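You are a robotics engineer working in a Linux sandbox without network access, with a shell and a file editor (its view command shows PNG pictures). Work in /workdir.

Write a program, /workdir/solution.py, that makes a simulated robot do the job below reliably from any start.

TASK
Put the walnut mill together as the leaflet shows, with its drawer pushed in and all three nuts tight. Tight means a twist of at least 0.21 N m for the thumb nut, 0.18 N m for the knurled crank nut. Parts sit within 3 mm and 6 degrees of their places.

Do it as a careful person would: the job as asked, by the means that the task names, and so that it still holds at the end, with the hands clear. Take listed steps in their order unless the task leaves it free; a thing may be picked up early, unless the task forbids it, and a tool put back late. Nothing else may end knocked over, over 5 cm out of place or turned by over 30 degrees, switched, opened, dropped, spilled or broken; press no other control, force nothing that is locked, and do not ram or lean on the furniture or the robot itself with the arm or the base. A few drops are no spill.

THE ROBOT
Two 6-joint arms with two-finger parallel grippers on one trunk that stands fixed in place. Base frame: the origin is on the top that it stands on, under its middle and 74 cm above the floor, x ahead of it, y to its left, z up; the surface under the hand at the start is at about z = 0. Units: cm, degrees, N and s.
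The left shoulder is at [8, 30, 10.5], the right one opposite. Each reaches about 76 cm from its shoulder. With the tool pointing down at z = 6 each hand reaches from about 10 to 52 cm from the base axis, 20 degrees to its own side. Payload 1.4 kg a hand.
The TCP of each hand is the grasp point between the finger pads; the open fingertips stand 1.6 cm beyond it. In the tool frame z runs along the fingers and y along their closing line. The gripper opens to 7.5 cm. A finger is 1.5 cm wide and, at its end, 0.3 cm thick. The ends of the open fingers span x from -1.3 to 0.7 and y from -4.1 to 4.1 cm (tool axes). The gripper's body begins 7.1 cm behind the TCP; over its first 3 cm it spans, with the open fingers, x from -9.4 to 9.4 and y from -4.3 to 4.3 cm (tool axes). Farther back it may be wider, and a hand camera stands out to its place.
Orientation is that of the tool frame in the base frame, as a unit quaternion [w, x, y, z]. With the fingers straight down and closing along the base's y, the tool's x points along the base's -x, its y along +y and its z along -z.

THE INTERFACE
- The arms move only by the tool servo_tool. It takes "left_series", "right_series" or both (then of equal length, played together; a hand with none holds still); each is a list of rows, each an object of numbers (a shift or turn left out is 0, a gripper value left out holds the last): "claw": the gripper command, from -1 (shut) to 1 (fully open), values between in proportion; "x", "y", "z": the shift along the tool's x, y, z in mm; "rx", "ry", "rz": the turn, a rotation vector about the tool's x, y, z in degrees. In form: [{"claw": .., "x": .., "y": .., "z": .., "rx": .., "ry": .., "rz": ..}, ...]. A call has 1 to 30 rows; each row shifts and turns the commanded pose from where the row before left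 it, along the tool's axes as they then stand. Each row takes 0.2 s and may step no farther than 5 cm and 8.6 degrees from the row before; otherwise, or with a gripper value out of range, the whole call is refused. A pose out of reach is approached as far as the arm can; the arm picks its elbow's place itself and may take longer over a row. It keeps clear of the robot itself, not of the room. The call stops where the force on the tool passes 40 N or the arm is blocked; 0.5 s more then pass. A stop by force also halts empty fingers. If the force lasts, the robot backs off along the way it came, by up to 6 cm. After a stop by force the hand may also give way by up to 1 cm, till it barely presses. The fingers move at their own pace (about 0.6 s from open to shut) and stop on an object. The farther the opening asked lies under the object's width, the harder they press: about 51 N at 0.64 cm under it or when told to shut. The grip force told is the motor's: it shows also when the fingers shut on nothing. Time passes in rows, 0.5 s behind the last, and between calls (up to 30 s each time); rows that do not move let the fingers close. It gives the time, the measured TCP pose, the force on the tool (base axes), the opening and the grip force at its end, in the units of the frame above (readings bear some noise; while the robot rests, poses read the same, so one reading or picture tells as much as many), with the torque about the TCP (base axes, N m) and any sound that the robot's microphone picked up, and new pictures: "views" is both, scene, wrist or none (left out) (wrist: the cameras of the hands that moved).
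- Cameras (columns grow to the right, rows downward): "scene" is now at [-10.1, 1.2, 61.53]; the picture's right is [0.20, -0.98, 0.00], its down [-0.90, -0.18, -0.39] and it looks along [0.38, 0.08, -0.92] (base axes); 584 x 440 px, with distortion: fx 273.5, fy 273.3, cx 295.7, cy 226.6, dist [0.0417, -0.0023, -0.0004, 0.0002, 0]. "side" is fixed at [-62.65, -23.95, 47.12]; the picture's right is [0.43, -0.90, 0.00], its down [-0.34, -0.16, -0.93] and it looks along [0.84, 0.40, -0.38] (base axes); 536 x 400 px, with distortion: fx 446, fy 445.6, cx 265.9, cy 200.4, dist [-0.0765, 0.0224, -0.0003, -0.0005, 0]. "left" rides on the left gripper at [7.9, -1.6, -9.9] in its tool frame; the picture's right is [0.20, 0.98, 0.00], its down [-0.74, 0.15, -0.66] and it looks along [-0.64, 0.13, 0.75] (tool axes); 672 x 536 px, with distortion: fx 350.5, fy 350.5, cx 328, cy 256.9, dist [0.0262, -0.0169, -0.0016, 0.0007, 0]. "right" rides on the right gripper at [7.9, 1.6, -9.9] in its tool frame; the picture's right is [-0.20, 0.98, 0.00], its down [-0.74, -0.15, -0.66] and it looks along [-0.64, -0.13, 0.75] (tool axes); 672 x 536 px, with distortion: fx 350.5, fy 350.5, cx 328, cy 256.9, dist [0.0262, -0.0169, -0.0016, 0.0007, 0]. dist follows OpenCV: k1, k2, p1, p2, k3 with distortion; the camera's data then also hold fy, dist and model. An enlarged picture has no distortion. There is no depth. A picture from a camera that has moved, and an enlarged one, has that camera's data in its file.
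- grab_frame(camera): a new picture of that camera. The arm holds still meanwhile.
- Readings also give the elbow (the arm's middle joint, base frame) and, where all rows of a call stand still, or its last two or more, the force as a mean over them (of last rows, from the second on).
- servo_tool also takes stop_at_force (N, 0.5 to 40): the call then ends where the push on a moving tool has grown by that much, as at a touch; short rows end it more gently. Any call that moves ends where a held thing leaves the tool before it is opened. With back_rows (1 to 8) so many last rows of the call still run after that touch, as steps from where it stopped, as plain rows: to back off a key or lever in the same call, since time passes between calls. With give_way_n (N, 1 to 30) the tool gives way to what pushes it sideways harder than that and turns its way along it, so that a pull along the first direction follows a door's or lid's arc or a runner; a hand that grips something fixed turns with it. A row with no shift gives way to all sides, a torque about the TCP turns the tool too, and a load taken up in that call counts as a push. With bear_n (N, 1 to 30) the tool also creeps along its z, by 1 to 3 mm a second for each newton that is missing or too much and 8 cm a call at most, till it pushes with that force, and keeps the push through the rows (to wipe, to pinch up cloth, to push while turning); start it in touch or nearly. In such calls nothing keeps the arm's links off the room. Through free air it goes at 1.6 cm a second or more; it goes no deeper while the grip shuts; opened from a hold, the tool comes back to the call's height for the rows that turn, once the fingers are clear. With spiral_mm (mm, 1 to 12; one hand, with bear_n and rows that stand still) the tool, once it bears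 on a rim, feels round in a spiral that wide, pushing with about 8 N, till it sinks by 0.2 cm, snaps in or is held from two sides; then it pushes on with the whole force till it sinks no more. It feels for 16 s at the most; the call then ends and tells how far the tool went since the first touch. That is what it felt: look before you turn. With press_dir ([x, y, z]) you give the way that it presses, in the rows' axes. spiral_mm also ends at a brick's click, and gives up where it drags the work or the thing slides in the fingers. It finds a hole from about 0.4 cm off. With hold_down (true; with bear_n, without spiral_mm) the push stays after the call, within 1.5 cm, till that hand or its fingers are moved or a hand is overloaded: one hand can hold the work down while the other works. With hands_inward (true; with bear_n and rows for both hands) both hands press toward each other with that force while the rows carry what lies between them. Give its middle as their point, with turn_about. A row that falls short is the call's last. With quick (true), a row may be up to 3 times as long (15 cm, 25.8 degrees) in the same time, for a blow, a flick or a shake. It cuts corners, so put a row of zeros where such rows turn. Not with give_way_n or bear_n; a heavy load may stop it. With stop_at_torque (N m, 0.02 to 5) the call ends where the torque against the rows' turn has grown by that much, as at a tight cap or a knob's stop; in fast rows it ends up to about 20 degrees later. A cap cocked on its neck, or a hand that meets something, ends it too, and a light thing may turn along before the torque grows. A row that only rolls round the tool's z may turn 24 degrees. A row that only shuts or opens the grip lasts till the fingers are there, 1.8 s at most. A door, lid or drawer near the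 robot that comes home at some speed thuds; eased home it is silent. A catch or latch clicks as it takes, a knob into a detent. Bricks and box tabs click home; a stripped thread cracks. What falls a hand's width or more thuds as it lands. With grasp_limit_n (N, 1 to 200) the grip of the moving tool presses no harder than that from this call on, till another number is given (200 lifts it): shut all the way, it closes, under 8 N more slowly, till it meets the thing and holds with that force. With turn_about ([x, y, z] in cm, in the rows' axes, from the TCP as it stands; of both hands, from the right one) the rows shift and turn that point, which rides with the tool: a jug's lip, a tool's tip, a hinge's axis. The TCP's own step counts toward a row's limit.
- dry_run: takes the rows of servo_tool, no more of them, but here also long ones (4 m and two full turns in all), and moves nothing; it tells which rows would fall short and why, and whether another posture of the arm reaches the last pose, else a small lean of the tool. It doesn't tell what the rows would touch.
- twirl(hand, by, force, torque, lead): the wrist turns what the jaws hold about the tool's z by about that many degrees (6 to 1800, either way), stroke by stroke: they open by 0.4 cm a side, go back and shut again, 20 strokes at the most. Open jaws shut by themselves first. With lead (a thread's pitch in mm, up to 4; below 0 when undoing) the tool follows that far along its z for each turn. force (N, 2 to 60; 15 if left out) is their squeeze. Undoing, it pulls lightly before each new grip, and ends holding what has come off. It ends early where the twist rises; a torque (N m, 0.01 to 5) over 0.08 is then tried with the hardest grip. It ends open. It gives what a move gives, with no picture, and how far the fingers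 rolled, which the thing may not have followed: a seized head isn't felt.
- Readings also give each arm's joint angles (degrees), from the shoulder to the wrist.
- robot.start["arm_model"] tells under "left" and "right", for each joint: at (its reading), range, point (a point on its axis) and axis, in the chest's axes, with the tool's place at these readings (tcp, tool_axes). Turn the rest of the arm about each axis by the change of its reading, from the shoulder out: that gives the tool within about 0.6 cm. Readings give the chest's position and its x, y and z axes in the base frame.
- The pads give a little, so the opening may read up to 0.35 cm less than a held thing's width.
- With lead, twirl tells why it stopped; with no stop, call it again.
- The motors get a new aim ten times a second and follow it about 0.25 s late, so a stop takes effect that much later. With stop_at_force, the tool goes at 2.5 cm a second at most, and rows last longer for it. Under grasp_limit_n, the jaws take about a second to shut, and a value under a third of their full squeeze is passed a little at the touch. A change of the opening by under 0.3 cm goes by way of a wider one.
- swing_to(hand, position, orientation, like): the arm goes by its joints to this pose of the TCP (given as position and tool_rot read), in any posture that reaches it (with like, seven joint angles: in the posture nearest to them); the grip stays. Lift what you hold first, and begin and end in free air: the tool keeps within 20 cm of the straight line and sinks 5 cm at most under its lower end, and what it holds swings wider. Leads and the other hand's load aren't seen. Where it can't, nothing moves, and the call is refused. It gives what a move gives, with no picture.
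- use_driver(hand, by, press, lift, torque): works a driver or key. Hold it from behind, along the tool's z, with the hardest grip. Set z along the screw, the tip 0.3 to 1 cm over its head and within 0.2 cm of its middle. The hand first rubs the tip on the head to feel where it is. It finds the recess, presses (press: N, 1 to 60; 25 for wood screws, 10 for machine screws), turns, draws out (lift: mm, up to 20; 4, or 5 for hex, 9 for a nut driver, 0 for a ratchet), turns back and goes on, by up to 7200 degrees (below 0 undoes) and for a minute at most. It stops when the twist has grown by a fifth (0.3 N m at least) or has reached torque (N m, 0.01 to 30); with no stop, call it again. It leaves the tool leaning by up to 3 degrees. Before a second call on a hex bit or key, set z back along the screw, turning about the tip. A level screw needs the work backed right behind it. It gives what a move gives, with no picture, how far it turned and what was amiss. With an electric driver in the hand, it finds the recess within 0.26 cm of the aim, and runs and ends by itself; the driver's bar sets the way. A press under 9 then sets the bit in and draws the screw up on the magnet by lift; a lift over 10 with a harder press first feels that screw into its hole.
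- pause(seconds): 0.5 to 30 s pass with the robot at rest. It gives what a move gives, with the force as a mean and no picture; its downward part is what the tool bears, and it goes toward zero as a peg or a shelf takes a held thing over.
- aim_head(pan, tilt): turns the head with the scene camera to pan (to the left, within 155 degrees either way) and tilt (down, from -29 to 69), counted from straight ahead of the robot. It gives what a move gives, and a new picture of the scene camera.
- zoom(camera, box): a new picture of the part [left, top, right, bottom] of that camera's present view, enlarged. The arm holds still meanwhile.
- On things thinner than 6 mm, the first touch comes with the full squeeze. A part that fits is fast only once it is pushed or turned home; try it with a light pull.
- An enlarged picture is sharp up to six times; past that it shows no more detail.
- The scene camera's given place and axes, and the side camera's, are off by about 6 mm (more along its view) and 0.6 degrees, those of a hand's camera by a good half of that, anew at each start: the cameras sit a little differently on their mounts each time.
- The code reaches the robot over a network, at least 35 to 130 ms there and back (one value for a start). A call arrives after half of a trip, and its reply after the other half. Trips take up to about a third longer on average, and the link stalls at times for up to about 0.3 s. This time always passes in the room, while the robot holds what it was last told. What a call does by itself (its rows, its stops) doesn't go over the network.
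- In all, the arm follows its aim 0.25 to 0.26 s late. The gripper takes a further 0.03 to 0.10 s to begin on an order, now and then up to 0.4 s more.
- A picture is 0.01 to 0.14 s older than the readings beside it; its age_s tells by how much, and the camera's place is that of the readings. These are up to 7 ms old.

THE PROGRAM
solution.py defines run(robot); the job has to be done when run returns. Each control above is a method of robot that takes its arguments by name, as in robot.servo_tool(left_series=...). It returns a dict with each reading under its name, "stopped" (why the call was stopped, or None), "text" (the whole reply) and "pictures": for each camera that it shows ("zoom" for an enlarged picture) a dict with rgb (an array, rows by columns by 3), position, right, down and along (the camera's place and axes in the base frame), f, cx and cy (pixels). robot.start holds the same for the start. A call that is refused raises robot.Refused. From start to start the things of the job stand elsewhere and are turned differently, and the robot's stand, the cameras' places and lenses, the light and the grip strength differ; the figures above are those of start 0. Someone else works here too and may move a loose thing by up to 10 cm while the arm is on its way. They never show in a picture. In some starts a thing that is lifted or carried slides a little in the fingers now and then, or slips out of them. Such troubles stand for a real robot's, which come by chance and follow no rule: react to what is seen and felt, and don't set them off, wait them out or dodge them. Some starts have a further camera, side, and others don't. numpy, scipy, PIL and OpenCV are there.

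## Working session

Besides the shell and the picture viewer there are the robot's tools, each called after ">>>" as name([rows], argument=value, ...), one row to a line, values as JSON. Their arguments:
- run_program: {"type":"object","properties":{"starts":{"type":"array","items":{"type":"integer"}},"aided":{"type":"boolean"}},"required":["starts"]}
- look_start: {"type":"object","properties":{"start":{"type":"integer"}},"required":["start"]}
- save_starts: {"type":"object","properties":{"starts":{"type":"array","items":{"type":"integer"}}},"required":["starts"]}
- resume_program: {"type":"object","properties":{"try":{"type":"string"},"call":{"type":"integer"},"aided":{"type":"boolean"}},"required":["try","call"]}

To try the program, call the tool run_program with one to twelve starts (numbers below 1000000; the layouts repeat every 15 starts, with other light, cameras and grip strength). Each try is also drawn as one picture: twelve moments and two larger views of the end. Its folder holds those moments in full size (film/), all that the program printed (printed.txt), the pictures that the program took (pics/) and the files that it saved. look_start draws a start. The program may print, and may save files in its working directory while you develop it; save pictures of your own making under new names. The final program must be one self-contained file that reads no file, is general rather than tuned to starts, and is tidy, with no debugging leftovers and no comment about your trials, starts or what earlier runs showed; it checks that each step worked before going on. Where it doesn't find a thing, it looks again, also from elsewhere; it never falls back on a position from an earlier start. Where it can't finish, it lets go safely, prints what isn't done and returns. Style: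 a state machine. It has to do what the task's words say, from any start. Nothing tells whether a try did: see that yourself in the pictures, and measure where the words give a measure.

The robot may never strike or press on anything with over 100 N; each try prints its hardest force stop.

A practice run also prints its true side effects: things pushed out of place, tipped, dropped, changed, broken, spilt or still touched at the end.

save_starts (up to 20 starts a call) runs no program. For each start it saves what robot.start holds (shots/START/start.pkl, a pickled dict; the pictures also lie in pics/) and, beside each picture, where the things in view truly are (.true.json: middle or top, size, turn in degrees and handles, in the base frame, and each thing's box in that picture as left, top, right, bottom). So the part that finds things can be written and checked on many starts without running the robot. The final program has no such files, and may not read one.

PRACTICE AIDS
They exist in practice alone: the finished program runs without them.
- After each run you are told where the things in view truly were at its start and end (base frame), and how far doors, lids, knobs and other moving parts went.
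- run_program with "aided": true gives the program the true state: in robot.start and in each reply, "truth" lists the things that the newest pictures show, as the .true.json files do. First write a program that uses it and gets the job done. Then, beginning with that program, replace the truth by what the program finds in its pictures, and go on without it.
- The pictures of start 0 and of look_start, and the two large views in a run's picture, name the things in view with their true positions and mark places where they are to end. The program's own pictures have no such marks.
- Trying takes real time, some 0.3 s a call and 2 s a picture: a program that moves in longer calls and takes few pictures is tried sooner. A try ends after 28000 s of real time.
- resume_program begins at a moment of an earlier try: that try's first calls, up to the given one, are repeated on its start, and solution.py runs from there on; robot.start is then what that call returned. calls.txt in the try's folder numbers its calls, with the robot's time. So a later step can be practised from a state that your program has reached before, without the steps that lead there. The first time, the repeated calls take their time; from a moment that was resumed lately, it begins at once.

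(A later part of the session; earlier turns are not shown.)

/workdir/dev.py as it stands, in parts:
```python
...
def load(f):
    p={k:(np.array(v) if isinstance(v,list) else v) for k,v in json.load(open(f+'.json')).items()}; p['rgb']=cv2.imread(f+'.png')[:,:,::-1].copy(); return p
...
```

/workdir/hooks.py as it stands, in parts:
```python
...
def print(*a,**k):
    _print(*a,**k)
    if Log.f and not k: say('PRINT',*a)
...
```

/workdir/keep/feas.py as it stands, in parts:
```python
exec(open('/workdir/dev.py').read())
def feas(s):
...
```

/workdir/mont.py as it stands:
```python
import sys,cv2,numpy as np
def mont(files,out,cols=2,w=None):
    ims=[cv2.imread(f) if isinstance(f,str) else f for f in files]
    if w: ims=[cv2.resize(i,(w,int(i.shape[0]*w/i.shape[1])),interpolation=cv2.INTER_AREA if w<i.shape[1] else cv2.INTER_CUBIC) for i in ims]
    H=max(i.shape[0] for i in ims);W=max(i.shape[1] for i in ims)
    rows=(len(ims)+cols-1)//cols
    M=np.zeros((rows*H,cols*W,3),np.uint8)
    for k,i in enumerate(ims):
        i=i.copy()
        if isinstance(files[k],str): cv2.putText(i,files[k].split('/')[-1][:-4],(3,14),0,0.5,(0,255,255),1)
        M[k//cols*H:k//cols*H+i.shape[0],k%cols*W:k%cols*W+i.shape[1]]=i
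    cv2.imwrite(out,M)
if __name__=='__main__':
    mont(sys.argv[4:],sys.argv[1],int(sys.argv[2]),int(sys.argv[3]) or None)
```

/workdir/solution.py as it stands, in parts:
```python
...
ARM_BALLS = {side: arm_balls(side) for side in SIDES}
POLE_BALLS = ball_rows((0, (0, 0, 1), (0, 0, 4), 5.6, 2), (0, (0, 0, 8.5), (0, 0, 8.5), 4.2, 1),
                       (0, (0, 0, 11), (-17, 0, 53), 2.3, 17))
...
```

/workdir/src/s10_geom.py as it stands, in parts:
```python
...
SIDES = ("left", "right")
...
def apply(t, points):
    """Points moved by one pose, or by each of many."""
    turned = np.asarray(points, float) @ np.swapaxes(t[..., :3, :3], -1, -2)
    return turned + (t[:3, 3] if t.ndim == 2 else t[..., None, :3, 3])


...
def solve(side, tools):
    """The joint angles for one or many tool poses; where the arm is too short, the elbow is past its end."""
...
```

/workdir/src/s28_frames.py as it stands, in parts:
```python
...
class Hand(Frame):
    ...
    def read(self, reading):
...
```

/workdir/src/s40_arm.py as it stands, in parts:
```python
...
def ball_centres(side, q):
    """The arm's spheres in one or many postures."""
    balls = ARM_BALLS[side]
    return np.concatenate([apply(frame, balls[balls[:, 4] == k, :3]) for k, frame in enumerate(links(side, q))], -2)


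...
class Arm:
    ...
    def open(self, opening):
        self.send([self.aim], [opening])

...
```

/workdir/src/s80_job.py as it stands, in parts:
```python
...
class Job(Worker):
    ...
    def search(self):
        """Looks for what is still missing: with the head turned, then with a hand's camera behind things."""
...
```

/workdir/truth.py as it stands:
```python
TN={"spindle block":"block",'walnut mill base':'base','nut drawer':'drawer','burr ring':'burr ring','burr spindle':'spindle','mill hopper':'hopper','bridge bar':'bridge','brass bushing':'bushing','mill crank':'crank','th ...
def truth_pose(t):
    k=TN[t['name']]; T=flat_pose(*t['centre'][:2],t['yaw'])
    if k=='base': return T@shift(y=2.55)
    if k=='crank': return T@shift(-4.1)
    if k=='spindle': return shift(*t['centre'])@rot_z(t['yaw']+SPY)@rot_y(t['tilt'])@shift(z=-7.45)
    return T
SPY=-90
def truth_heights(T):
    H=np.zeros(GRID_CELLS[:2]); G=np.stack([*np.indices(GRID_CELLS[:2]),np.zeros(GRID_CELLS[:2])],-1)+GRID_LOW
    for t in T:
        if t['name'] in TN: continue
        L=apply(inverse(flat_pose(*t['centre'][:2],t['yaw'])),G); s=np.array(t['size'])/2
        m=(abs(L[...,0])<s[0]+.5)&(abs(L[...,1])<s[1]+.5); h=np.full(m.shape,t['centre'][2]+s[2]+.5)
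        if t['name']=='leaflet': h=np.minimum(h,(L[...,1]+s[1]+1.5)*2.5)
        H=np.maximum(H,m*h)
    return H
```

```bash
cd /workdir && ls exp | tr '\n' ' '; grep -l "dry.pkl" exp/* /tmp/*.py 2>/dev/null | head -1 | xargs grep -A22 "def dry" | cut -c1-260; python3 - <<'E'
import pickle,collections,re
D=pickle.load(open('/workdir/runs/018_start71/dry.pkl','rb')); print(len(D)); print(str(D[0])[:500])
print(collections.Counter(re.sub(r'[-\d.]+','#',str(d[-1]))[:230] for d in D).most_common(8))
E
```

```text
e1.py e2.py e3.py e4.py e5.py e6.py logw.py mv.py x1.py x2.py x3.py def drymap(s,R):
    s.prepare(); truth_survey(s); out=[]
    for p in s.parts: p.found=False
    s.room.set_clutter(0*s.room.heights)
    def sample(arm,cls,n):
        o=s.partner(arm); oc=ball_centres(o.side,o.posture); B=ARM_BALLS[arm.side]
        def dist(q):
            c=ball_centres(arm.side,q); fr=links(arm.side,q); c=np.vstack([c,apply(fr[-1],[(0,3.7,1),(0,-3.7,1)])]); r=np.r_[B[:,3],.5,.5]; L=np.r_[B[:,4],6,6]
            if cls=='pole': return (cdist(c,POLE_BALLS[:,:3])-POLE_BALLS[:,3]-r[:,None]).min()
            if cls=='other': return (cdist(c,oc)-B[:,3]-r[:,None]).min()
            return (cdist(c[L>3],c[L<2])-r[L<2]-r[L>3,None]).min()
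        got=0; t0=time.time()
        while got<n and time.time()-t0<70:
            centre={'pole':vec(0,0,12),'other':oc[RANDOM.integers(len(oc))],'own':ROOT[arm.side]}[cls]
            P=centre+RANDOM.normal(size=3)*12; P[2]=max(abs(P[2]),1)
            T=tool_pose(P,bearing(P-ROOT[arm.side])+RANDOM.normal()*45,RANDOM.uniform(0,80))@rot_z(RANDOM.normal()*25)
            q=solve(arm.side,T)
            if joint_room(arm.side,q)<5 or not (5 if cls=='own' else 7)<dist(q)<11: continue
            way=unit(centre-apply(T,(0,0,-6))+RANDOM.normal(size=3)*3); line=[moved(T,way*d) for d in np.arange(0,14.1,1)]
            Q=solve(arm.side,np.array(line))
            if joint_room(arm.side,Q[:8]).min()<1 or min(map(dist,Q))>2 or line[-1][2,3]<0: continue
            q0=solve(arm.side,arm.told); up=q.copy(); up[1:4]=(-10,80,70)
            poses=[arm.told,*forward(arm.side,np.linspace(q0,up,8)[1:]),*forward(arm.side,np.linspace(up,q,9)[1:]),*line[1:]]
540
('pole', 'left', array([-19.73733734, -34.85309296,  99.84629883,  55.48022275,
         0.21791728,   0.16929623]), array([[[-4.69156763e-01, -3.42926224e-01,  8.13814191e-01,
          2.96310569e+01],
        [-1.72886580e-01,  9.39360707e-01,  2.96161598e-01,
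          3.86173616e+01],
        [-8.66026652e-01, -1.75133565e-03, -4.99994771e-01,
          3.20820963e+01],
        [ 0.00000000e+00,  0.00000000e+00,  0.00000000e+00,
          1.00000000e+00]],

       [[-5.38351812e-01, -7.1913
[('every row is in reach', 137), ('left hand would fall short: row # (row #: the arm would meet the other arm; short by # cm and # degrees; no clear posture reaches the last pose from here; it does with the tool turned by [#, #, #] degrees about the base axes)', 20), ("left hand would fall short: row #, #, #, #, #, #, #, #, #, #, #, #, #, #, #, #, #, #, #, #, #, #, # (row #: the arm would meet the robot's body; short by # cm and # degrees; no clear posture reaches the last pose from here)", 13), ("right hand would fall short: row #, #, #, #, #, #, #, #, #, #, #, #, #, #, #, #, #, #, #, #, #, #, # (row #: the arm would meet the robot's body; short by # cm and # degrees; no clear posture reaches the last pose from here)", 12), ("left hand would fall short: row #, #, #, #, #, #, #, #, #, #, #, #, #, #, #, #, #, #, #, #, #, #, # (row #: the arm would meet the robot's body; short by # cm and # degrees; no clear posture reaches the last pose from here; it doe", 11), ("right hand would fall short: row # (row #: the arm would meet the robot's body; short by # cm and # degrees; no clear posture reaches the last pose from here; it does with the tool turned by [#, #, #] degrees about the base axes)", 11), ('left hand would fall short: row #, #, # (row #: the arm would meet the other arm; short by # cm and # degrees; no clear posture reaches the last pose from here; it does with the tool turned by [#, #, #] degrees about the base axes', 11), ("left hand would fall short: row #, #, #, #, #, #, #, #, #, #, #, #, #, #, #, #, #, #, #, #, #, # (row #: the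 arm would meet the robot's body; short by # cm and # degrees; no clear posture reaches the last pose from here)", 10)]
```

```bash
cd /workdir && cat > /tmp/g.py <<'E'
exec(open('/workdir/dev.py').read())
import collections
D=pickle.load(open('/workdir/runs/018_start71/dry.pkl','rb')); R=collections.defaultdict(list); R0=collections.defaultdict(list)
for cls,side,oq,P,txt in D:
    m=re.search(r'\(row (\d+): (the arm would meet[^;]*)',txt); os_=SIDES[1-SIDES.index(side)]; oc=ball_centres(os_,oq); B=ARM_BALLS[side]
    def dists(T):
        q=solve(side,T); c=np.vstack([ball_centres(side,q),apply(T,[(0,2,1),(0,-2,1)])]); r=np.r_[B[:,3],.5,.5]; L=np.r_[B[:,4],9,9]; L[len(B)-1]=8; L[len(B)-5:len(B)-1]=7
        o=[]
        for nm,C,RR,LL,ok in (('pole',POLE_BALLS[:,:3],POLE_BALLS[:,3],np.r_[0,0,1,[2]*17],L>=0),('other',oc,B[:,3],np.minimum(B[:,4],2),L>=0),('own',c[L<2],r[L<2],L[L<2],L>3)):
            d=cdist(c[ok],C)-RR-r[ok,None]; i,j=np.unravel_index(d.argmin(),d.shape); o.append((d.min(),nm,int(LL[j]),int(L[ok][i]),c[ok][i]))
        return min(o)
    if m and int(m[1])>15:
        d=dists(P[int(m[1])]); R[d[1:4]].append((round(d[0],1),d[4].round().astype(int).tolist()))
for k in sorted(R): print(k,[float(x[0]) for x in sorted(R[k])], [x[1] for x in sorted(R[k])[-3:]] if k[0]=='pole' else '')
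E
python3 /tmp/g.py | cut -c1-260
```

```text
('other', 0, 6) [-1.5] 
('other', 0, 8) [-0.8] 
('other', 0, 9) [-0.6, -0.0, 0.1, 0.2, 0.4, 0.5, 0.6, 0.6, 2.0, 3.8] 
('other', 1, 3) [-0.1, 0.9, 1.1] 
('other', 1, 6) [-1.4, -0.2, 0.2, 0.5, 0.6, 0.7] 
('other', 1, 8) [-0.7] 
('other', 1, 9) [-1.2, -1.1, -0.9, -0.5, -0.5, 0.2, 0.7] 
('other', 2, 3) [-2.3, -1.3, -1.2, -1.2, -0.8, -0.7, -0.6, -0.2, -0.1, -0.1, 0.0, 0.1, 0.1, 0.1, 0.2, 0.3, 0.4, 0.5, 0.5, 1.0, 1.4, 2.2, 2.2, 2.2, 2.7, 2.9, 3.1, 6.9, 7.4] 
('other', 2, 4) [0.2, 1.4] 
('other', 2, 5) [-2.7] 
('other', 2, 6) [-3.1, -3.0, -2.5, -2.5, -2.5, -2.3, -2.2, -2.2, -2.1, -2.1, -2.0, -2.0, -2.0, -1.9, -1.8, -1.5, -1.2, -0.9, -0.7, -0.7, -0.5, -0.5, 0.2, 0.4, 0.8, 0.8, 1.8, 2.4] 
('other', 2, 9) [-1.5, -1.3, -1.3, -1.2, -0.8, -0.7, -0.6, -0.2, -0.1, -0.0, 0.6, 1.1, 1.3, 1.9, 2.0, 2.4] 
('own', 0, 6) [-1.7, -1.6, -1.6, -1.3, -1.2, -1.2, -1.1, -1.0, -0.6, -0.2, -0.2, -0.1, -0.1, 0.0, 0.1, 0.1, 0.2, 0.2, 0.2, 0.3, 0.4, 0.6, 1.1, 1.6] 
('own', 0, 8) [-1.9, -1.8, -1.6, -1.6, -1.5, -1.3, -1.3, -1.1, -1.1, -1.1, -1.0, -0.9, -0.9, -0.9, -0.8, -0.7, -0.7, -0.7, 1.7, 3.6] 
('own', 0, 9) [0.4] 
('own', 1, 8) [-2.4, -2.1, -2.1, -1.7, -1.4, -1.4, -1.3, -1.3, -1.2, -1.1, -1.1, -1.1, -0.8, -0.8, -0.5, -0.4, -0.1, 0.2, 0.6] 
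('pole', 0, 6) [2.8] [[7, -7, 6]]
('pole', 0, 8) [-2.4, -1.4, -1.0] [[1, -4, 7], [6, -2, 3], [6, -3, 3]]
('pole', 0, 9) [-1.4, -0.9, -0.8, -0.7, -0.6, -0.4, -0.4, -0.3, -0.0, 3.0] [[4, 4, 5], [1, 6, 5], [-5, -7, 7]]
('pole', 1, 1) [-1.5] [[5, 6, 11]]
('pole', 1, 3) [1.9] [[8, 0, 16]]
('pole', 1, 6) [-2.0, -1.6, -1.3, -1.1] [[4, 0, 10], [3, -3, 11], [3, 0, 12]]
('pole', 1, 8) [-2.2, -1.5, 0.7, 1.2] [[1, 5, 10], [6, -4, 10], [5, -5, 10]]
('pole', 1, 9) [-1.7, -1.0, -0.9, -0.7, -0.4] [[3, -2, 9], [2, 3, 9], [0, 2, 12]]
('pole', 2, 3) [-1.7, -1.1, 4.1] [[-3, 0, 29], [2, -3, 17], [6, -6, 22]]
('pole', 2, 6) [-3.0, -2.1, -1.9, -1.9, -1.8, -1.5, -1.5, -1.4, -1.1, -0.6, -0.3, 0.1] [[-2, -2, 22], [-2, 3, 20], [-4, -4, 22]]
('pole', 2, 7) [-1.4] [[-1, 0, 18]]
('pole', 2, 8) [-1.9, -1.4, -1.3, -1.3, -1.3, -1.2, -1.1, 1.1] [[0, 1, 19], [-1, 1, 22], [-2, -4, 26]]
('pole', 2, 9) [-0.9, -0.3] [[0, -1, 15], [-1, 2, 18]]
```

```bash
cd /workdir && ls && wc -l src/*.py hooks.py && cat build.sh && cat src/s80_job.py
```

```text
__pycache__
bak
build.sh
dev.py
ed.py
exp
f.sh
hooks.py
keep
mont.py
ortho.py
pics
plot.py
runs
shots
solution.py
src
start0
tr.sh
truth.py
   246 src/s10_geom.py
   215 src/s20_shapes.py
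    47 src/s25_parts.py
   158 src/s28_frames.py
   240 src/s30_fit.py
   219 src/s40_arm.py
    97 src/s45_kinds.py
    63 src/s47_steps.py
   411 src/s50_plan.py
   165 src/s60_find.py
   285 src/s70_skills.py
   393 src/s80_job.py
   147 hooks.py
  2686 total
#!/bin/bash
# usage: build.sh "dict(cfg)" [experiment file]   |  build.sh final
cd /workdir
if [ "$1" = final ]; then cat src/s*.py > solution.py; else { cat src/s*.py hooks.py $2; echo "CFG=$1"; } > solution.py; fi
python3 -m py_compile solution.py && wc -l solution.py


# ----------------------------------------------------------------------------
# The job, as a state machine. Each state returns the next one.
# ----------------------------------------------------------------------------

SETBACKS_PER_STEP, MOVES_PER_STEP, MISSES_PER_FIT, LOOKS_PER_SEARCH = 8, 24, 9, 10
TWIST_MARGIN = 1.7


class Job(Worker):
    """done counts the finished steps; fitted is the present step's part, once it is on the mill."""

    def __init__(self, robot):
        super().__init__(robot)
        self.done = self.setbacks = self.moves = self.looks = 0
        self.plan = self.fitted = self.looked_from = self.unseen = None
        self.goal = Frame(self.table)

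    @property
    def step(self):
        return STEPS[self.done]

    @property
    def seat(self):
        return self.part(self.step.holder).world @ self.step.seat

    @property
    def way(self):
        return self.mill.world[:3, :3] @ self.step.way

    @property
    def loose_parts(self):
        return [part for part in self.parts if part.found and part.parent is self.table and part.kind.pinches]

    def enter(self, state):
        try:
            return state()
        except (Setback, self.robot.Refused) as trouble:
            print(f"{state.__name__}: {trouble}")
            self.setbacks += 1
            for arm in self.arms.values():
                self.room.shun(arm)
            if self.setbacks > SETBACKS_PER_STEP + 3:
                return self.report
            return self.recover

    def work(self, state):
        while state:
            state = self.enter(state)

    # Finding things.

    def prepare(self):
        for arm in self.arms.values():
            self.calibrate(arm)
            raised = vec(arm.posture[0], -25, 80, 70, 0, 0)
            arm.move(*forward(arm.side, np.linspace(arm.posture, raised, 20)[1:]), step=4.5)
        self.chart()
        self.seek(self.scene.panorama())
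        self.chart()
        return self.survey

    def survey(self):
        """Looks over the table from the head, and finds anew each part that is not where it was."""
        for arm in self.arms.values():
            self.park(arm)
        self.turn_head(0)
        picture = self.scene.panorama()
        for part in self.parts:
            if part.found and part.parent is self.table and self.in_view(picture, part):
                part.found = self.pin([picture], part)
        self.unseen = ground_near(list(ROOT.values()), 60) & ~self.seek(picture)
        self.looks = 0
        return self.search

    def search(self):
        """Looks for what is still missing: with the head turned, then with a hand's camera behind things."""
        blind = self.unseen & self.top
        blind[blind] = np.min([body.distance(GROUND[blind] + UP) for body in self.occluders], 0) > 1.5
        if not self.missing or not blind.any() or self.looks == LOOKS_PER_SEARCH:
            for arm in self.arms.values():
                self.park(arm)
            self.chart()
            demand(self.mill.found, "the mill is not to be seen")
            return self.choose
        self.looks += 1
        if self.looks <= 2:
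            self.turn_head(HEAD_SWEEP * (-1) ** self.looks)
            self.unseen &= ~self.seek(self.scene.panorama())
            return self.search
        likely = ndimage.gaussian_filter(1.0 * blind, 4) * blind * np.exp(-np.linalg.norm(GROUND - self.mill.place, axis=2) / 25)
        spot = GROUND.reshape(-1, 3)[likely.argmax()]
        self.unseen &= ~ground_near([spot], 4)
        for arm in sorted(self.arms.values(), key=lambda arm: norm(ROOT[arm.side] - spot)):
            self.park(self.partner(arm))
            if self.go_and_look(arm, spot + UP, 4.0, rise=(35, 80), screens=self.furniture):
                picture = arm.camera.whole()
                self.match([picture], [])
                self.unseen &= ~(self.seek(picture) & ground_near([spot], 30))
                break
        return self.search

    # Deciding what to do.

    def choose(self):
        if self.done == len(STEPS) or self.moves == MOVES_PER_STEP:
            return self.withdraw
        for part in filter(self.sits_right, self.candidates):
            self.fitted = part if part.parent is self.mill else part.put(self.mill).loosen(0.15, 1.5)
        if self.fitted and not self.step.twist and (self.fitted.place - self.seat[:3, 3]) @ self.way < self.step.within:
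            return self.advance
        self.moves += 1
        demand(self.candidates, f"no {self.step.name} is to be seen")
        self.plan = self.room.with_least_slack(lambda: self.plan_step() or self.plan_clearing())
        demand(self.plan, f"the hands find no way to fit the {self.step.name}")
        return {Carry: self.fetch, Push: self.push, Strokes: self.screw}[type(self.plan)]

    def sits_right(self, part):
        """Whether a part is straight on the present step's seat, or as near as the hand was to bring it."""
        return self.step.holds(inverse(self.seat) @ part.world, 1.5 * self.step.short + 0.3)

    @property
    def candidates(self):
        return [self.fitted] if self.fitted else [part for part in self.loose_parts if part.kind.name == self.step.name]

    @property
    def lane(self):
        """Points on the present step's part, all along its way to the seat."""
        poses = np.array(self.step.moves(self.mill.world, SWAYS[0])) @ self.seat
        return apply(poses, KINDS[self.step.name].shape.skin).reshape(-1, 3)

    def plan_step(self):
        """The best plan for what the present step needs next."""
        room, step, fitted, seat = self.room, self.step, self.fitted, self.seat[:3, 3]
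        if not fitted:
            return cheapest(map(self.plan_fitting, self.candidates))
        if not step.twist:
            stroke = self.way * ((seat - fitted.place) @ self.way)
            pushes = (Push(room, fitted, apply(fitted.world, DRAWER_KNOB), share * stroke) for share in (1.0, 0.67, 0.33))
            return next((push for push in pushes if np.isfinite(push.cost)), None)
        if step.holder == "base":
            return cheapest(Strokes(room, arm, fitted, seat) for arm in self.arms.values())
        return plan_counterhold(room, self.part("crank"), fitted, seat)

    def plan_fitting(self, part):
        seats = list(self.seats_for(part))
        if not seats or any(other is not part and other.distance(self.lane).min() < 1.0 for other in self.loose_parts):
            return None
        ways_in = [(sway, self.step.moves(self.mill.world, sway)) for sway in SWAYS]
        return plan_carry(self.room, part, seats, ways_in if self.step.way[2] else ways_in[:1], self.lift_of(part))

    def lift_of(self, part):
        """The moves that bring a part clear of where it lies."""
        on_mill = part.middle[2] > 8
        return [shift(z=z) for z in np.linspace(0, max(self.step.hover, 5), 4)] if on_mill else LIFT

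    def seats_for(self, part):
        """The part's seat; of the crank's four, those in which a hand can best hold it later."""
        if self.step.name != "crank":
            yield self.seat
            return
        plans = {}
        for angle in (0, 90, 180, 270):
            with part.imagined(self.seat @ rot_z(angle)):
                plans[angle] = plan_counterhold(self.room, part, self.part("crank nut"), apply(self.seat, UP * 0.8))
        best = cheapest(plans.values())
        yield from (self.seat @ rot_z(angle) for angle, plan in plans.items() if plan and plan.cost < best.cost + 2.5)

    def plan_clearing(self):
        """A carry that takes away the nearest loose part that is in the way."""
        points = np.array([self.candidates[0].middle, self.seat[:3, 3] + self.way * self.step.hover])
        others = sorted(set(self.loose_parts) - set(self.candidates), key=lambda other: other.distance(points).min())
        plan = None
        for other in others:
            other.found = False
            plan = self.plan_step()
            if plan:
                break
        for hidden in others:
            hidden.found = True
        if not plan:
            return None
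        hands = apply(plan.tools, [PAD, (8, 0, -10)]).reshape(-1, 3)
        return plan_carry(self.room, other, keep_clear=np.vstack([points, hands, self.lane]))

    # Carrying a part.

    def fetch(self):
        carry = self.plan
        arm, part = carry.arm, carry.part
        lift = self.lift_of(part)
        self.goal.put(self.part(self.step.holder) if carry.final else self.table, carry.goal)
        self.park(self.partner(arm))
        self.reach(arm, part, carry.grip, carry.opening)
        self.grasp(arm, part, carry.width)
        arm.move(lift[-1] @ arm.hand.world)
        demand(arm.width > carry.width - 0.5 and self.see(arm, part, wide=False), f"the {part.kind.name} is not in the hand")
        self.aim_at([self.goal.world])
        return self.insert if carry.final else self.set_down

    def aim_at(self, goals):
        demand(self.plan.renew(self.room, goals), f"the {self.plan.part.kind.name} sits badly in the hand")
        self.goal.put(self.goal.parent, self.plan.goal)

    def set_down(self):
        carry = self.plan
        arm, part = carry.arm, carry.part
        self.travel(arm, carry.tool_for(LIFT[-1] @ self.goal.world))
        for height in (1.5, 0.2):
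            demand(self.see(arm, part, wide=height > 1), f"the {part.kind.name} is not in the hand")
            arm.move(carry.tool_for(moved(self.goal.world, UP * height)))
        arm.press(carry.tool_for(moved(self.goal.world, UP * -0.3)))
        self.let_go(arm, carry.release)
        self.doubt(part.put(self.table, self.goal.world), 0.3, 3)
        demand(self.see(arm, part, wide=False), f"the {part.kind.name} did not stay where it was put")
        return self.choose if carry.planned else self.recover

    def insert(self):
        carry, step = self.plan, self.step
        arm, part = carry.arm, carry.part
        self.travel(arm, carry.tool_for(step.moves(self.mill.world, carry.sway)[-1] @ self.goal.world))
        self.watch(self.partner(arm), (part.middle + apply(self.goal.world, part.shape.middle)) / 2, step.mouth,
                   unlike=part.middle - arm.camera.place)
        self.look_at_fit(wide=True)
        self.aim_at([self.goal.world])
        self.lower()
        self.let_go(arm, carry.release, self.mill)
        self.doubt(part, 0.15, 1.5)
        if not (self.inspect(arm, part, part.middle, part.shape.radius) and self.sits_right(part)):
            part.put(self.table)
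            raise Setback(f"the {step.name} does not sit right")
        self.fitted = part
        return self.choose

    @property
    def way_left(self):
        return (self.plan.part.place - self.goal.place) @ self.way

    def before_seat(self, distance, guide):
        """The pose on the way to the seat, on the axis of the guiding part."""
        place = self.step.offset(self.mill.world, distance, self.plan.sway) @ self.goal.world
        if guide is not self.mill:
            axis = guide.world[:3, 2]
            place[:3, 3] = guide.place + axis * (place[2, 3] - guide.place[2]) / axis[2]
        return place

    def look_at_fit(self, wide):
        step = self.step
        guides = [self.part(gate.guide) for gate in step.gates]
        demand(self.see(self.plan.arm, self.mill, self.part(step.holder), self.plan.part, also=guides,
                        radius=step.mouth, wide=wide), f"the {step.name} or the mill is not where it was")
        self.looked_from = self.way_left

    def lower(self):
        """Brings the held part along its way, through each gate and on to the end."""
        step, misses, blocked = self.step, 0, False
        while self.way_left > step.short + 0.2:
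            left = self.way_left
            ahead = [gate for gate in step.gates if gate.start < left + 0.18]
            if blocked:
                misses += 1
                demand(misses < MISSES_PER_FIT, f"the {step.name} does not go on")
                gate = min(step.gates, key=lambda gate: abs(gate.start - left))
                blocked = not self.pass_gate(gate._replace(start=left), misses)
            elif ahead:
                blocked = not self.pass_gate(ahead[0], 0)
            if not blocked and len(ahead) < 2:
                end = self.plan.tool_for(self.before_seat(step.short, self.part(step.gates[-1].guide)))
                self.plan.arm.press(end, moved(end, -0.4 * UP - 0.3 * self.way))
                blocked = True

    def pass_gate(self, gate, misses):
        """Lines the held part up with a gate, taps it in, and rubs where it stands on the rim. Tells whether it is in."""
        arm, part, way = self.plan.arm, self.plan.part, self.way
        aside = np.cross(way, RANDOM.normal(size=3)) * 0.04 * min(misses, 3)
        spin = rot_z(self.step.wiggle * (0, 0, 1, -1)[misses % 4])

        def mouth():
            return self.before_seat(gate.start, self.part(gate.guide))

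        def tool_at(height):
            return self.plan.tool_for(moved(mouth() @ spin, aside + height * way))

        for _ in range(4):
            far = self.way_left - gate.start > 1.4
            arm.move(tool_at(0.9 if far else gate.lead), step=0.8)
            if gate.play < 0.3 and (misses % 2 or self.looked_from - gate.start > (3.0 if far else 0.6 + 5 * gate.play)):
                self.look_at_fit(wide=far)
            off = inverse(mouth()) @ part.world
            if not far and norm(np.cross(off[:3, 3], self.step.way)) < 0.2 + gate.play and tilt_of(off) < 2:
                break
        self.settle(arm, tool_at(gate.lead), part.local[:3, 3], within=max(0.6 * gate.play, 0.06))
        inside = gate.start - min([0.3] + [0.55 * (gate.start - g.start) for g in self.step.gates if g.start < gate.start - 0.2])
        arm.press(tool_at(-0.55), step=0.15)
        if self.way_left > inside:
            self.rub(arm, tool_at(self.way_left - gate.start), way, self.step.wiggle)
            arm.press(tool_at(-0.8))
        return self.way_left < inside

    # Pushing and screwing.

    def push(self):
        """Pushes the drawer home."""
        arm, drawer, tools = self.plan.arm, self.fitted, self.plan.tools
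        planned = inverse(drawer.world)
        self.park(self.partner(arm))
        self.reach(arm, drawer, planned @ tools[0], 0.0)
        tools = drawer.world @ planned @ tools
        arm.press(*tools, moved(tools[-1], -(PUSH_GAP + 1.0) * self.way), step=0.35)
        arm.press(moved(arm.hand.world, 0.8 * self.way))
        self.let_go(arm, 0.0)
        arm.open(FULL_OPENING / 2)
        stroke = (tools[-1] - tools[0])[:3, 3]
        drawer.put(self.mill, moved(drawer.world, stroke)).loosen((0.1, 0.1 + 0.15 * norm(stroke), 0.05), (0.3, 0.3, 1.0))
        demand(self.inspect(arm, drawer, apply(drawer.world, DRAWER_KNOB), 4.0), "the drawer did not go where it was pushed")
        return self.choose

    def screw(self):
        strokes, nut, step = self.plan, self.fitted, self.step
        arm, partner = strokes.arm, self.partner(strokes.arm)
        if strokes.counterhold is None:
            self.park(partner)
        else:
            crank = self.part("crank")
            self.park(arm)
            self.reach(partner, crank, inverse(crank.world) @ strokes.counterhold, KNOB_OPENING)
            partner.shut(20)
        self.reach(arm, nut, inverse(nut.world) @ strokes.tool(nut.place, strokes.entry), strokes.opening)
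        tight = self.turn_nut(strokes, nut, self.seat[:3, 3], TWIST_MARGIN * step.twist)
        arm.relax(strokes.opening)
        arm.move(*strokes.arc(self.seat[:3, 3] + 0.3 * UP, strokes.azimuth, strokes.entry))
        self.let_go(arm, strokes.opening)
        if strokes.counterhold is not None:
            self.let_go(partner, KNOB_OPENING)
        nut.put(self.mill, self.seat).loosen((0.05, 0.05, 0.3), 1.0)
        demand(self.see(arm, self.mill, nut), f"the {step.name} does not show")
        demand(tight and step.holds(inverse(self.seat) @ nut.world, 0.25), f"the {step.name} is not tight")
        return self.advance

    def advance(self):
        self.done += 1
        self.setbacks, self.moves, self.fitted = 0, 0, None
        return self.choose

    # Getting out of trouble, and ending.

    def recover(self):
        """Frees both hands, then has a new look at everything."""
        for arm in sorted(self.arms.values(), key=lambda arm: arm.held is not None):
            if arm.held:
                return self.unload
            if self.room.clearance(arm, arm.posture[None], arm.width).min() < 2.5:
                self.let_go(arm, min(arm.width + 1.5, FULL_OPENING))
        return self.survey if self.setbacks <= SETBACKS_PER_STEP else self.withdraw

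    def unload(self):
        """Takes the held part away from the mill and finds it a spot on the table."""
        carry, step = self.plan, self.step
        arm, part = carry.arm, carry.part
        arm.relax()
        if arm.width < min(carry.width - 0.5, 0.3) or not self.see(arm, part):
            part.found = False
            self.let_go(arm, min(arm.width + 2, FULL_OPENING))
            return self.recover
        if carry.final and norm(part.place - self.goal.place) < step.hover:
            out = moved(arm.hand.world, self.way * (step.hover - self.way_left))
            arm.move(out, moved(out, 2 * UP), step=0.4)
        carry.sway, carry.planned, carry.moves = None, False, LIFT
        self.park(self.partner(arm))
        for rests in (part.kind.rests[:1], part.kind.rests):
            for spot in free_spots(self.room, part):
                places = lying_poses(self.room, part, spot, rests)
                if places and carry.renew(self.room, places):
                    self.goal.put(self.table, carry.goal)
                    return self.set_down
        raise Setback(f"there is no spot for the {part.kind.name}")

    def withdraw(self):
        for arm in self.arms.values():
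            self.park(arm)
        return self.report

    def report(self):
        if self.done < len(STEPS):
            print("Not done:", ", ".join(step.name for step in STEPS[self.done:]))
        else:
            print("The mill is put together.")


def run(robot):
    job = Job(robot)
    job.work(job.prepare)
```

```bash
cd /workdir && cat src/s70_skills.py
```

```text
# ----------------------------------------------------------------------------
# Skills: looking, travelling, taking, lowering and letting go.
# ----------------------------------------------------------------------------

SEEN, CLEARLY_SEEN = 0.42, 0.7
SLIPS = ((0.02, 0.2), (0.25, 3.0), (0.6, 9.0))
HEAD_TILT, HEAD_SWEEP = 60, 40
PITCH, QUICK_TURN = 0.12, 12.0
RUB_PRESSURE, RUB_FORCE = 1.2, 2.0


class Setback(Exception):
    """A step did not go as it should."""


def demand(condition, complaint):
    if not condition:
        raise Setback(complaint)


class Worker:
    def __init__(self, robot):
        self.robot = robot
        self.table = Frame()
        self.arms = {side: Arm(robot, side, self.table) for side in SIDES}
        self.head = Frame(self.table, camera_pose(robot.start["pictures"]["scene"]))
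        self.scene = Camera(robot, "scene", self.head, np.eye(4)).loosen((0.4, 0.4, 0.7), 0.45)
        self.parts = [Part(kind, self.table) for kind in KINDS.values() for _ in range(1 + (kind.name == "thumb nut"))]
        self.mill = self.part("base")
        self.room = Room(self.arms, self.parts)
        self.top, self.own_ground = ground_near([(25, 0)], 25), ground_near(list(ROOT.values()), 16)
        for arm in self.arms.values():
            self.own_ground |= ground_near(arm.bulk.shape.centres, arm.bulk.shape.radii + 4)
        self.watcher = self.gaze = None

    def part(self, name):
        return next(part for part in self.parts if part.kind.name == name)

    def partner(self, arm):
        return next(other for other in self.arms.values() if other is not arm)

    @property
    def furniture(self):
        """The parts, and what stands fixed of the robot."""
        pole = Body(Balls(POLE_BALLS[:, :3], POLE_BALLS[:, 3] - 0.4), self.table)
        return [part for part in self.parts if part.found] + [pole, Body(MOUNTS, self.table)]

    @property
    def occluders(self):
        return self.furniture + [body for arm in self.arms.values() for body in (*arm.fingers.values(), arm.bulk)]

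    @property
    def missing(self):
        return [part for part in self.parts if not part.found]

    def turn_head(self, pan):
        if pan != self.gaze:
            self.head.local = camera_pose(self.robot.aim_head(pan=pan, tilt=HEAD_TILT)["pictures"]["scene"])
            self.scene.loosen(0.03, 0.1)
            self.gaze = pan

    def face(self, point, radius):
        """Turns the head if a ball around a point is not in its view."""
        view = self.scene.view
        if not view.shows(view.project(point + radius * ALL_ROUND)[0]).all():
            self.turn_head(HEAD_SWEEP * round(bearing(point - self.head.place) / HEAD_SWEEP))

    def in_view(self, picture, part):
        return len(Sight(picture, part, self.occluders).points) > 0.6 * len(Sight(picture, part, ()).points)

    def scan(self, picture):
        known = [body for body in self.occluders if not any(map(body.hangs_on, self.missing))]
        return Scan(picture, GROUND[self.top & (self.room.heights == 0)], known)

    def chart(self):
        """Maps the table top and the unknown things on it.

        All beyond it counts as a wall, but for where the arms started, and the side from which the leaflet is read.
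        """
        votes, heights, leaflet = 0, 0, self.part("leaflet")
        for pan in (HEAD_SWEEP, -HEAD_SWEEP, 0):
            self.turn_head(pan)
            scan = self.scan(self.scene.whole())
            votes += 2 * scan.at(scan.coloured("table"), GROUND) * scan.sees(GROUND) - scan.sees(GROUND)
            heights = np.maximum(heights, scan.clutter(20 if leaflet.found else 28))
        self.top = table_top(votes)
        free = GROUND[self.top | self.own_ground]
        free = hull_of(np.vstack([free, free - 25 * leaflet.found * leaflet.world[:3, 1]]))
        rim = ndimage.binary_dilation(self.top, iterations=4) & ~ndimage.binary_erosion(self.top, iterations=3)
        self.room.set_clutter(np.select([~free, rim | ground_near(list(ROOT.values()), 10), self.top], [np.inf, 0, heights], 10))
        self.room.choose_rests()

    def seek(self, picture):
        """Looks for the missing parts in a picture. Gives the ground cells that it shows well."""
        scan = self.scan(picture)
        for part in self.missing:
            part.found = Search(scan, part.put(self.table)).find(self.top)
        return ndimage.binary_erosion(scan.sees(GROUND + UP), iterations=2)

    def calibrate(self, arm):
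        """Finds the hand camera's true place from how it sees the fingers."""
        for opening in (FULL_OPENING, 4.0):
            arm.open(opening)
            picture = arm.camera.close_up(apply(arm.hand.world, (0, 0, -1)), 5.0)
            fit = Fit([(picture, finger) for finger in arm.fingers.values()]).search()
            fit.accept() if fit.support() > SEEN else fit.undo()

    def doubt(self, part, along, about):
        """Allows for a part having moved, in the ways that it can."""
        if isinstance(part.parent, Hand):
            part.loosen(along, about, part.parent.world @ shift(*PAD))
        elif part.parent is self.table and part.corners[:, 2].min() < 0.1 and tilt_of(part.world) < 3:
            part.loosen_flat(along, about)
        else:
            part.loosen(along, about, shift(*part.middle if part.parent is self.table else part.place))

    def pin(self, pictures, part):
        """Fits one part and what hangs on it, allowing for ever wider slips. Tells whether it is there."""
        pairs = [(picture, body) for picture in pictures for body in self.parts if body.hangs_on(part)]
        fits = []
        for slip in SLIPS:
            self.doubt(part, *slip)
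            fits.append(Fit(pairs, self.occluders).search().undo())
        best = max(fits, key=lambda fit: agreement(fit.sights) - 0.025 * fits.index(fit))
        if best.support() < SEEN:
            part.belief.covariance = fits[0].prior
            return False
        best.accept()
        return True

    def match(self, pictures, needed, also=()):
        """Fits all that shows to pictures. Tells whether the needed parts are there; they and some others may have moved."""
        movable = list(dict.fromkeys([*needed, *also]))
        for part in dict.fromkeys([self.mill, *movable]):
            self.doubt(part, *SLIPS[0])
        fingers = [finger for arm in self.arms.values() if arm.camera is pictures[-1].camera for finger in arm.fingers.values()]
        near = [part for part in self.parts if norm(part.middle - pictures[-1].camera.place) < 45 and part.shape is not LEAFLET]
        bodies = [part for part in self.parts if part.found and (part in near or any(map(part.hangs_on, movable)))] + fingers
        fit = Fit([(picture, body) for picture in pictures for body in bodies], self.occluders).search()
        unsure = [part for part in movable if fit.support(part) < CLEARLY_SEEN - 0.1 * (part is self.mill)]
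        fit.sights = [s for s in fit.sights if s.matched.mean() > SEEN and not any(map(s.body.hangs_on, unsure))]
        fit.refine((1.5,)).accept()
        if not all(self.pin(pictures, part) or part not in needed for part in unsure):
            return False
        for part in needed:
            if part.kind.marks and find_turn(pictures, part, self.occluders):
                self.pin(pictures, part)
        return True

    def see(self, arm, *needed, also=(), point=None, radius=None, wide=True):
        """Looks at the last of some parts from the head and the hands. Tells whether all are about where they should be."""
        point = needed[-1].middle if point is None else point
        radius = radius or needed[-1].shape.radius + 1.5
        self.face(point, radius)
        pictures = [self.scene.close_up(point, radius + 2), arm.camera.close_up(point, radius)]
        if wide and pictures[-1].focal > 1.5 * arm.camera.view.focal:
            pictures.append(arm.camera.whole())
        if self.watcher not in (None, arm):
            pictures.insert(1, self.watcher.camera.close_up(point, max(radius + 1, 7.0)))
        return self.match(pictures, needed, also)

    def go_and_look(self, arm, point, radius, **how):
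        """Brings a hand's camera to bear on a ball around a point, if it can get there."""
        goal = self.room.viewpoint(arm, point, radius, **how)
        if goal is None or self.room.route(arm, solve(arm.side, goal)) is None:
            return False
        self.travel(arm, goal, FULL_OPENING)
        return True

    def watch(self, helper, point, radius, **how):
        """Has an idle hand's camera join in the looks at a point of the mill."""
        if self.go_and_look(helper, point, radius, **how) and self.match([helper.camera.close_up(self.mill.middle, 16)], [self.mill]):
            self.watcher = helper

    def inspect(self, arm, part, point, radius):
        """Looks at a part on the mill, from elsewhere if need be. Tells whether it is about where it should be."""
        for helper in (None, arm, self.partner(arm)):
            if helper:
                self.park(self.partner(helper))
            if helper is None or self.go_and_look(helper, point, radius, rise=(15, 55), screens=[self.mill]):
                if self.see(helper or arm, self.mill, part, point=point, radius=radius + 3):
                    return True
        return False

    def travel(self, arm, goal, opening=None):
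        """Goes through the air to a pose."""
        if arm is self.watcher:
            self.watcher = None
        arm.aim = arm.hand.reading
        route = self.room.route(arm, solve(arm.side, goal))
        demand(route is not None, f"the {arm.side} arm finds no clear way")
        poses = []
        for a, b in zip(route, route[1:]):
            count = math.ceil(max(abs(b - a).max() / 5, gap(forward(arm.side, a), forward(arm.side, b))[0] / 2.6)) + 1
            share = np.arange(1, count + 1) / count
            poses += list(forward(arm.side, a + np.outer(share - 0.08 * np.sin(2 * math.pi * share), b - a)))
        demand(arm.move(*poses, step=4.5, openings=[None] * (len(poses) // 2) + [opening]),
               f"the {arm.side} arm was stopped on its way")

    def park(self, arm):
        if abs(arm.posture - self.room.rest[arm.side]).max() > 8:
            self.travel(arm, forward(arm.side, self.room.rest[arm.side]))

    def settle(self, arm, goal, point=PAD, within=0.04):
        """Corrects the small errors that the joints' friction leaves at a point of the tool."""
        for _ in range(5):
            if norm((apply(goal, point) - apply(arm.hand.world, point)) * (1, 1, 0.5)) < within:
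                return
            arm.move(blend(arm.hand.world, goal, 0.8))

    def reach(self, arm, part, grip, opening):
        """Brings the fingers to a pose on a part."""

        def before(back):
            return moved(part.world @ grip, back * way_out(part.world @ grip))

        self.travel(arm, before(STAND_OFF), opening)
        for back, radius in ((1.8, 6.0), (0.0, 4.0)):
            first = part.world
            demand(self.see(arm, part, radius=max(radius, part.shape.radius + 1), wide=back > 0),
                   f"the {part.kind.name} is not where it was")
            if part.kind.round:
                grip = rot_z(yaw_of(inverse(part.world) @ first)) @ grip
            demand(gap(before(0), arm.hand.world)[1] < 15, f"the {part.kind.name} has been turned")
            demand(arm.move(before(back + 0.4 * STAND_OFF * (back > 0)), before(back)),
                   f"the fingers met something beside the {part.kind.name}")
        self.settle(arm, before(0), within=0.08)

    def grasp(self, arm, part, width):
        arm.shut()
        demand(-0.45 < arm.width - width < 0.35, f"the fingers missed the {part.kind.name}")
        arm.held = part.put(arm.hand)
        self.doubt(part, 0.12, 1.5)

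    def let_go(self, arm, opening, parent=None):
        """Opens the fingers and draws them away."""
        if arm.held:
            arm.held.put(parent or self.table)
            arm.held = None
        arm.relax(opening)
        tool = arm.hand.world
        arm.aim = arm.hand.reading
        arm.move(moved(tool, way_out(tool)), moved(tool, STAND_OFF * way_out(tool)))

    def rub(self, arm, tool, way, wiggle):
        """Rests the held part lightly on a rim and urges it round ever harder, turning it to and fro."""
        pivot, axes = apply(tool, arm.held.local[:3, 3]), aligning(UP, way)
        arm.press(*[arm.pushing(turned_about(rot_z(wiggle * math.sin(12 * share ** 2)), pivot) @ tool, pivot,
                                axes @ heading(1200 * share) * RUB_FORCE * share - RUB_PRESSURE * way)
                    for share in np.sqrt(np.arange(1, 27) / 26)], step=0.9)

    def turn_nut(self, strokes, nut, seat, twist):
        """Runs a nut down its thread stroke by stroke, and tightens it. Tells whether the twist was reached."""
        arm, snug, idle = strokes.arm, False, [0.08]
        height = float(np.clip(nut.place[2] - seat[2], 0, 1))
        while height > -2.5 * PITCH:
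            place = seat + UP * max(height, 0)
            back = [arm.hand.reading_for(tool) for tool in strokes.arc(place, strokes.azimuth, strokes.first, QUICK_TURN)]
            demand(arm.send(back + 2 * back[-1:], [None] * len(back) + [None, 0.0], quick=True,
                            grasp_limit_n=200 if snug else 30), "the fingers met something at a nut")
            demand(abs(arm.width - nut.kind.pinches[0][1]) < 0.5, f"the fingers missed the {nut.kind.name}")
            if snug and self.tighten(strokes, place, np.median(idle), twist):
                return True
            ahead = strokes.arc(place - 0.2 * UP, strokes.first, strokes.last, QUICK_TURN)
            if not snug and arm.send([arm.hand.reading_for(tool) for tool in ahead], quick=True, stop_at_torque=0.2):
                idle.append(arm.twist)
            else:
                snug = not snug
            height -= PITCH * max(strokes.first - strokes.azimuth, 30) / 360
            arm.send([arm.hand.reading] * 2, [None, strokes.opening], quick=True)
        return False

    def tighten(self, strokes, place, idle, twist):
        """Turns on in small steps for as long as the nut resists. Tells whether the twist was reached."""
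        felt = []
        for azimuth in np.arange(strokes.first - 4, strokes.last, -4):
            strokes.arm.press(strokes.tool(place, azimuth + 2), strokes.tool(place, azimuth))
            felt.append(strokes.arm.twist - idle)
            if len(felt) > 2 and np.mean(felt[-3:]) > twist:
                return True
            if len(felt) > 6 and np.mean(felt[-3:]) < 0.08:
                break
        return False
```

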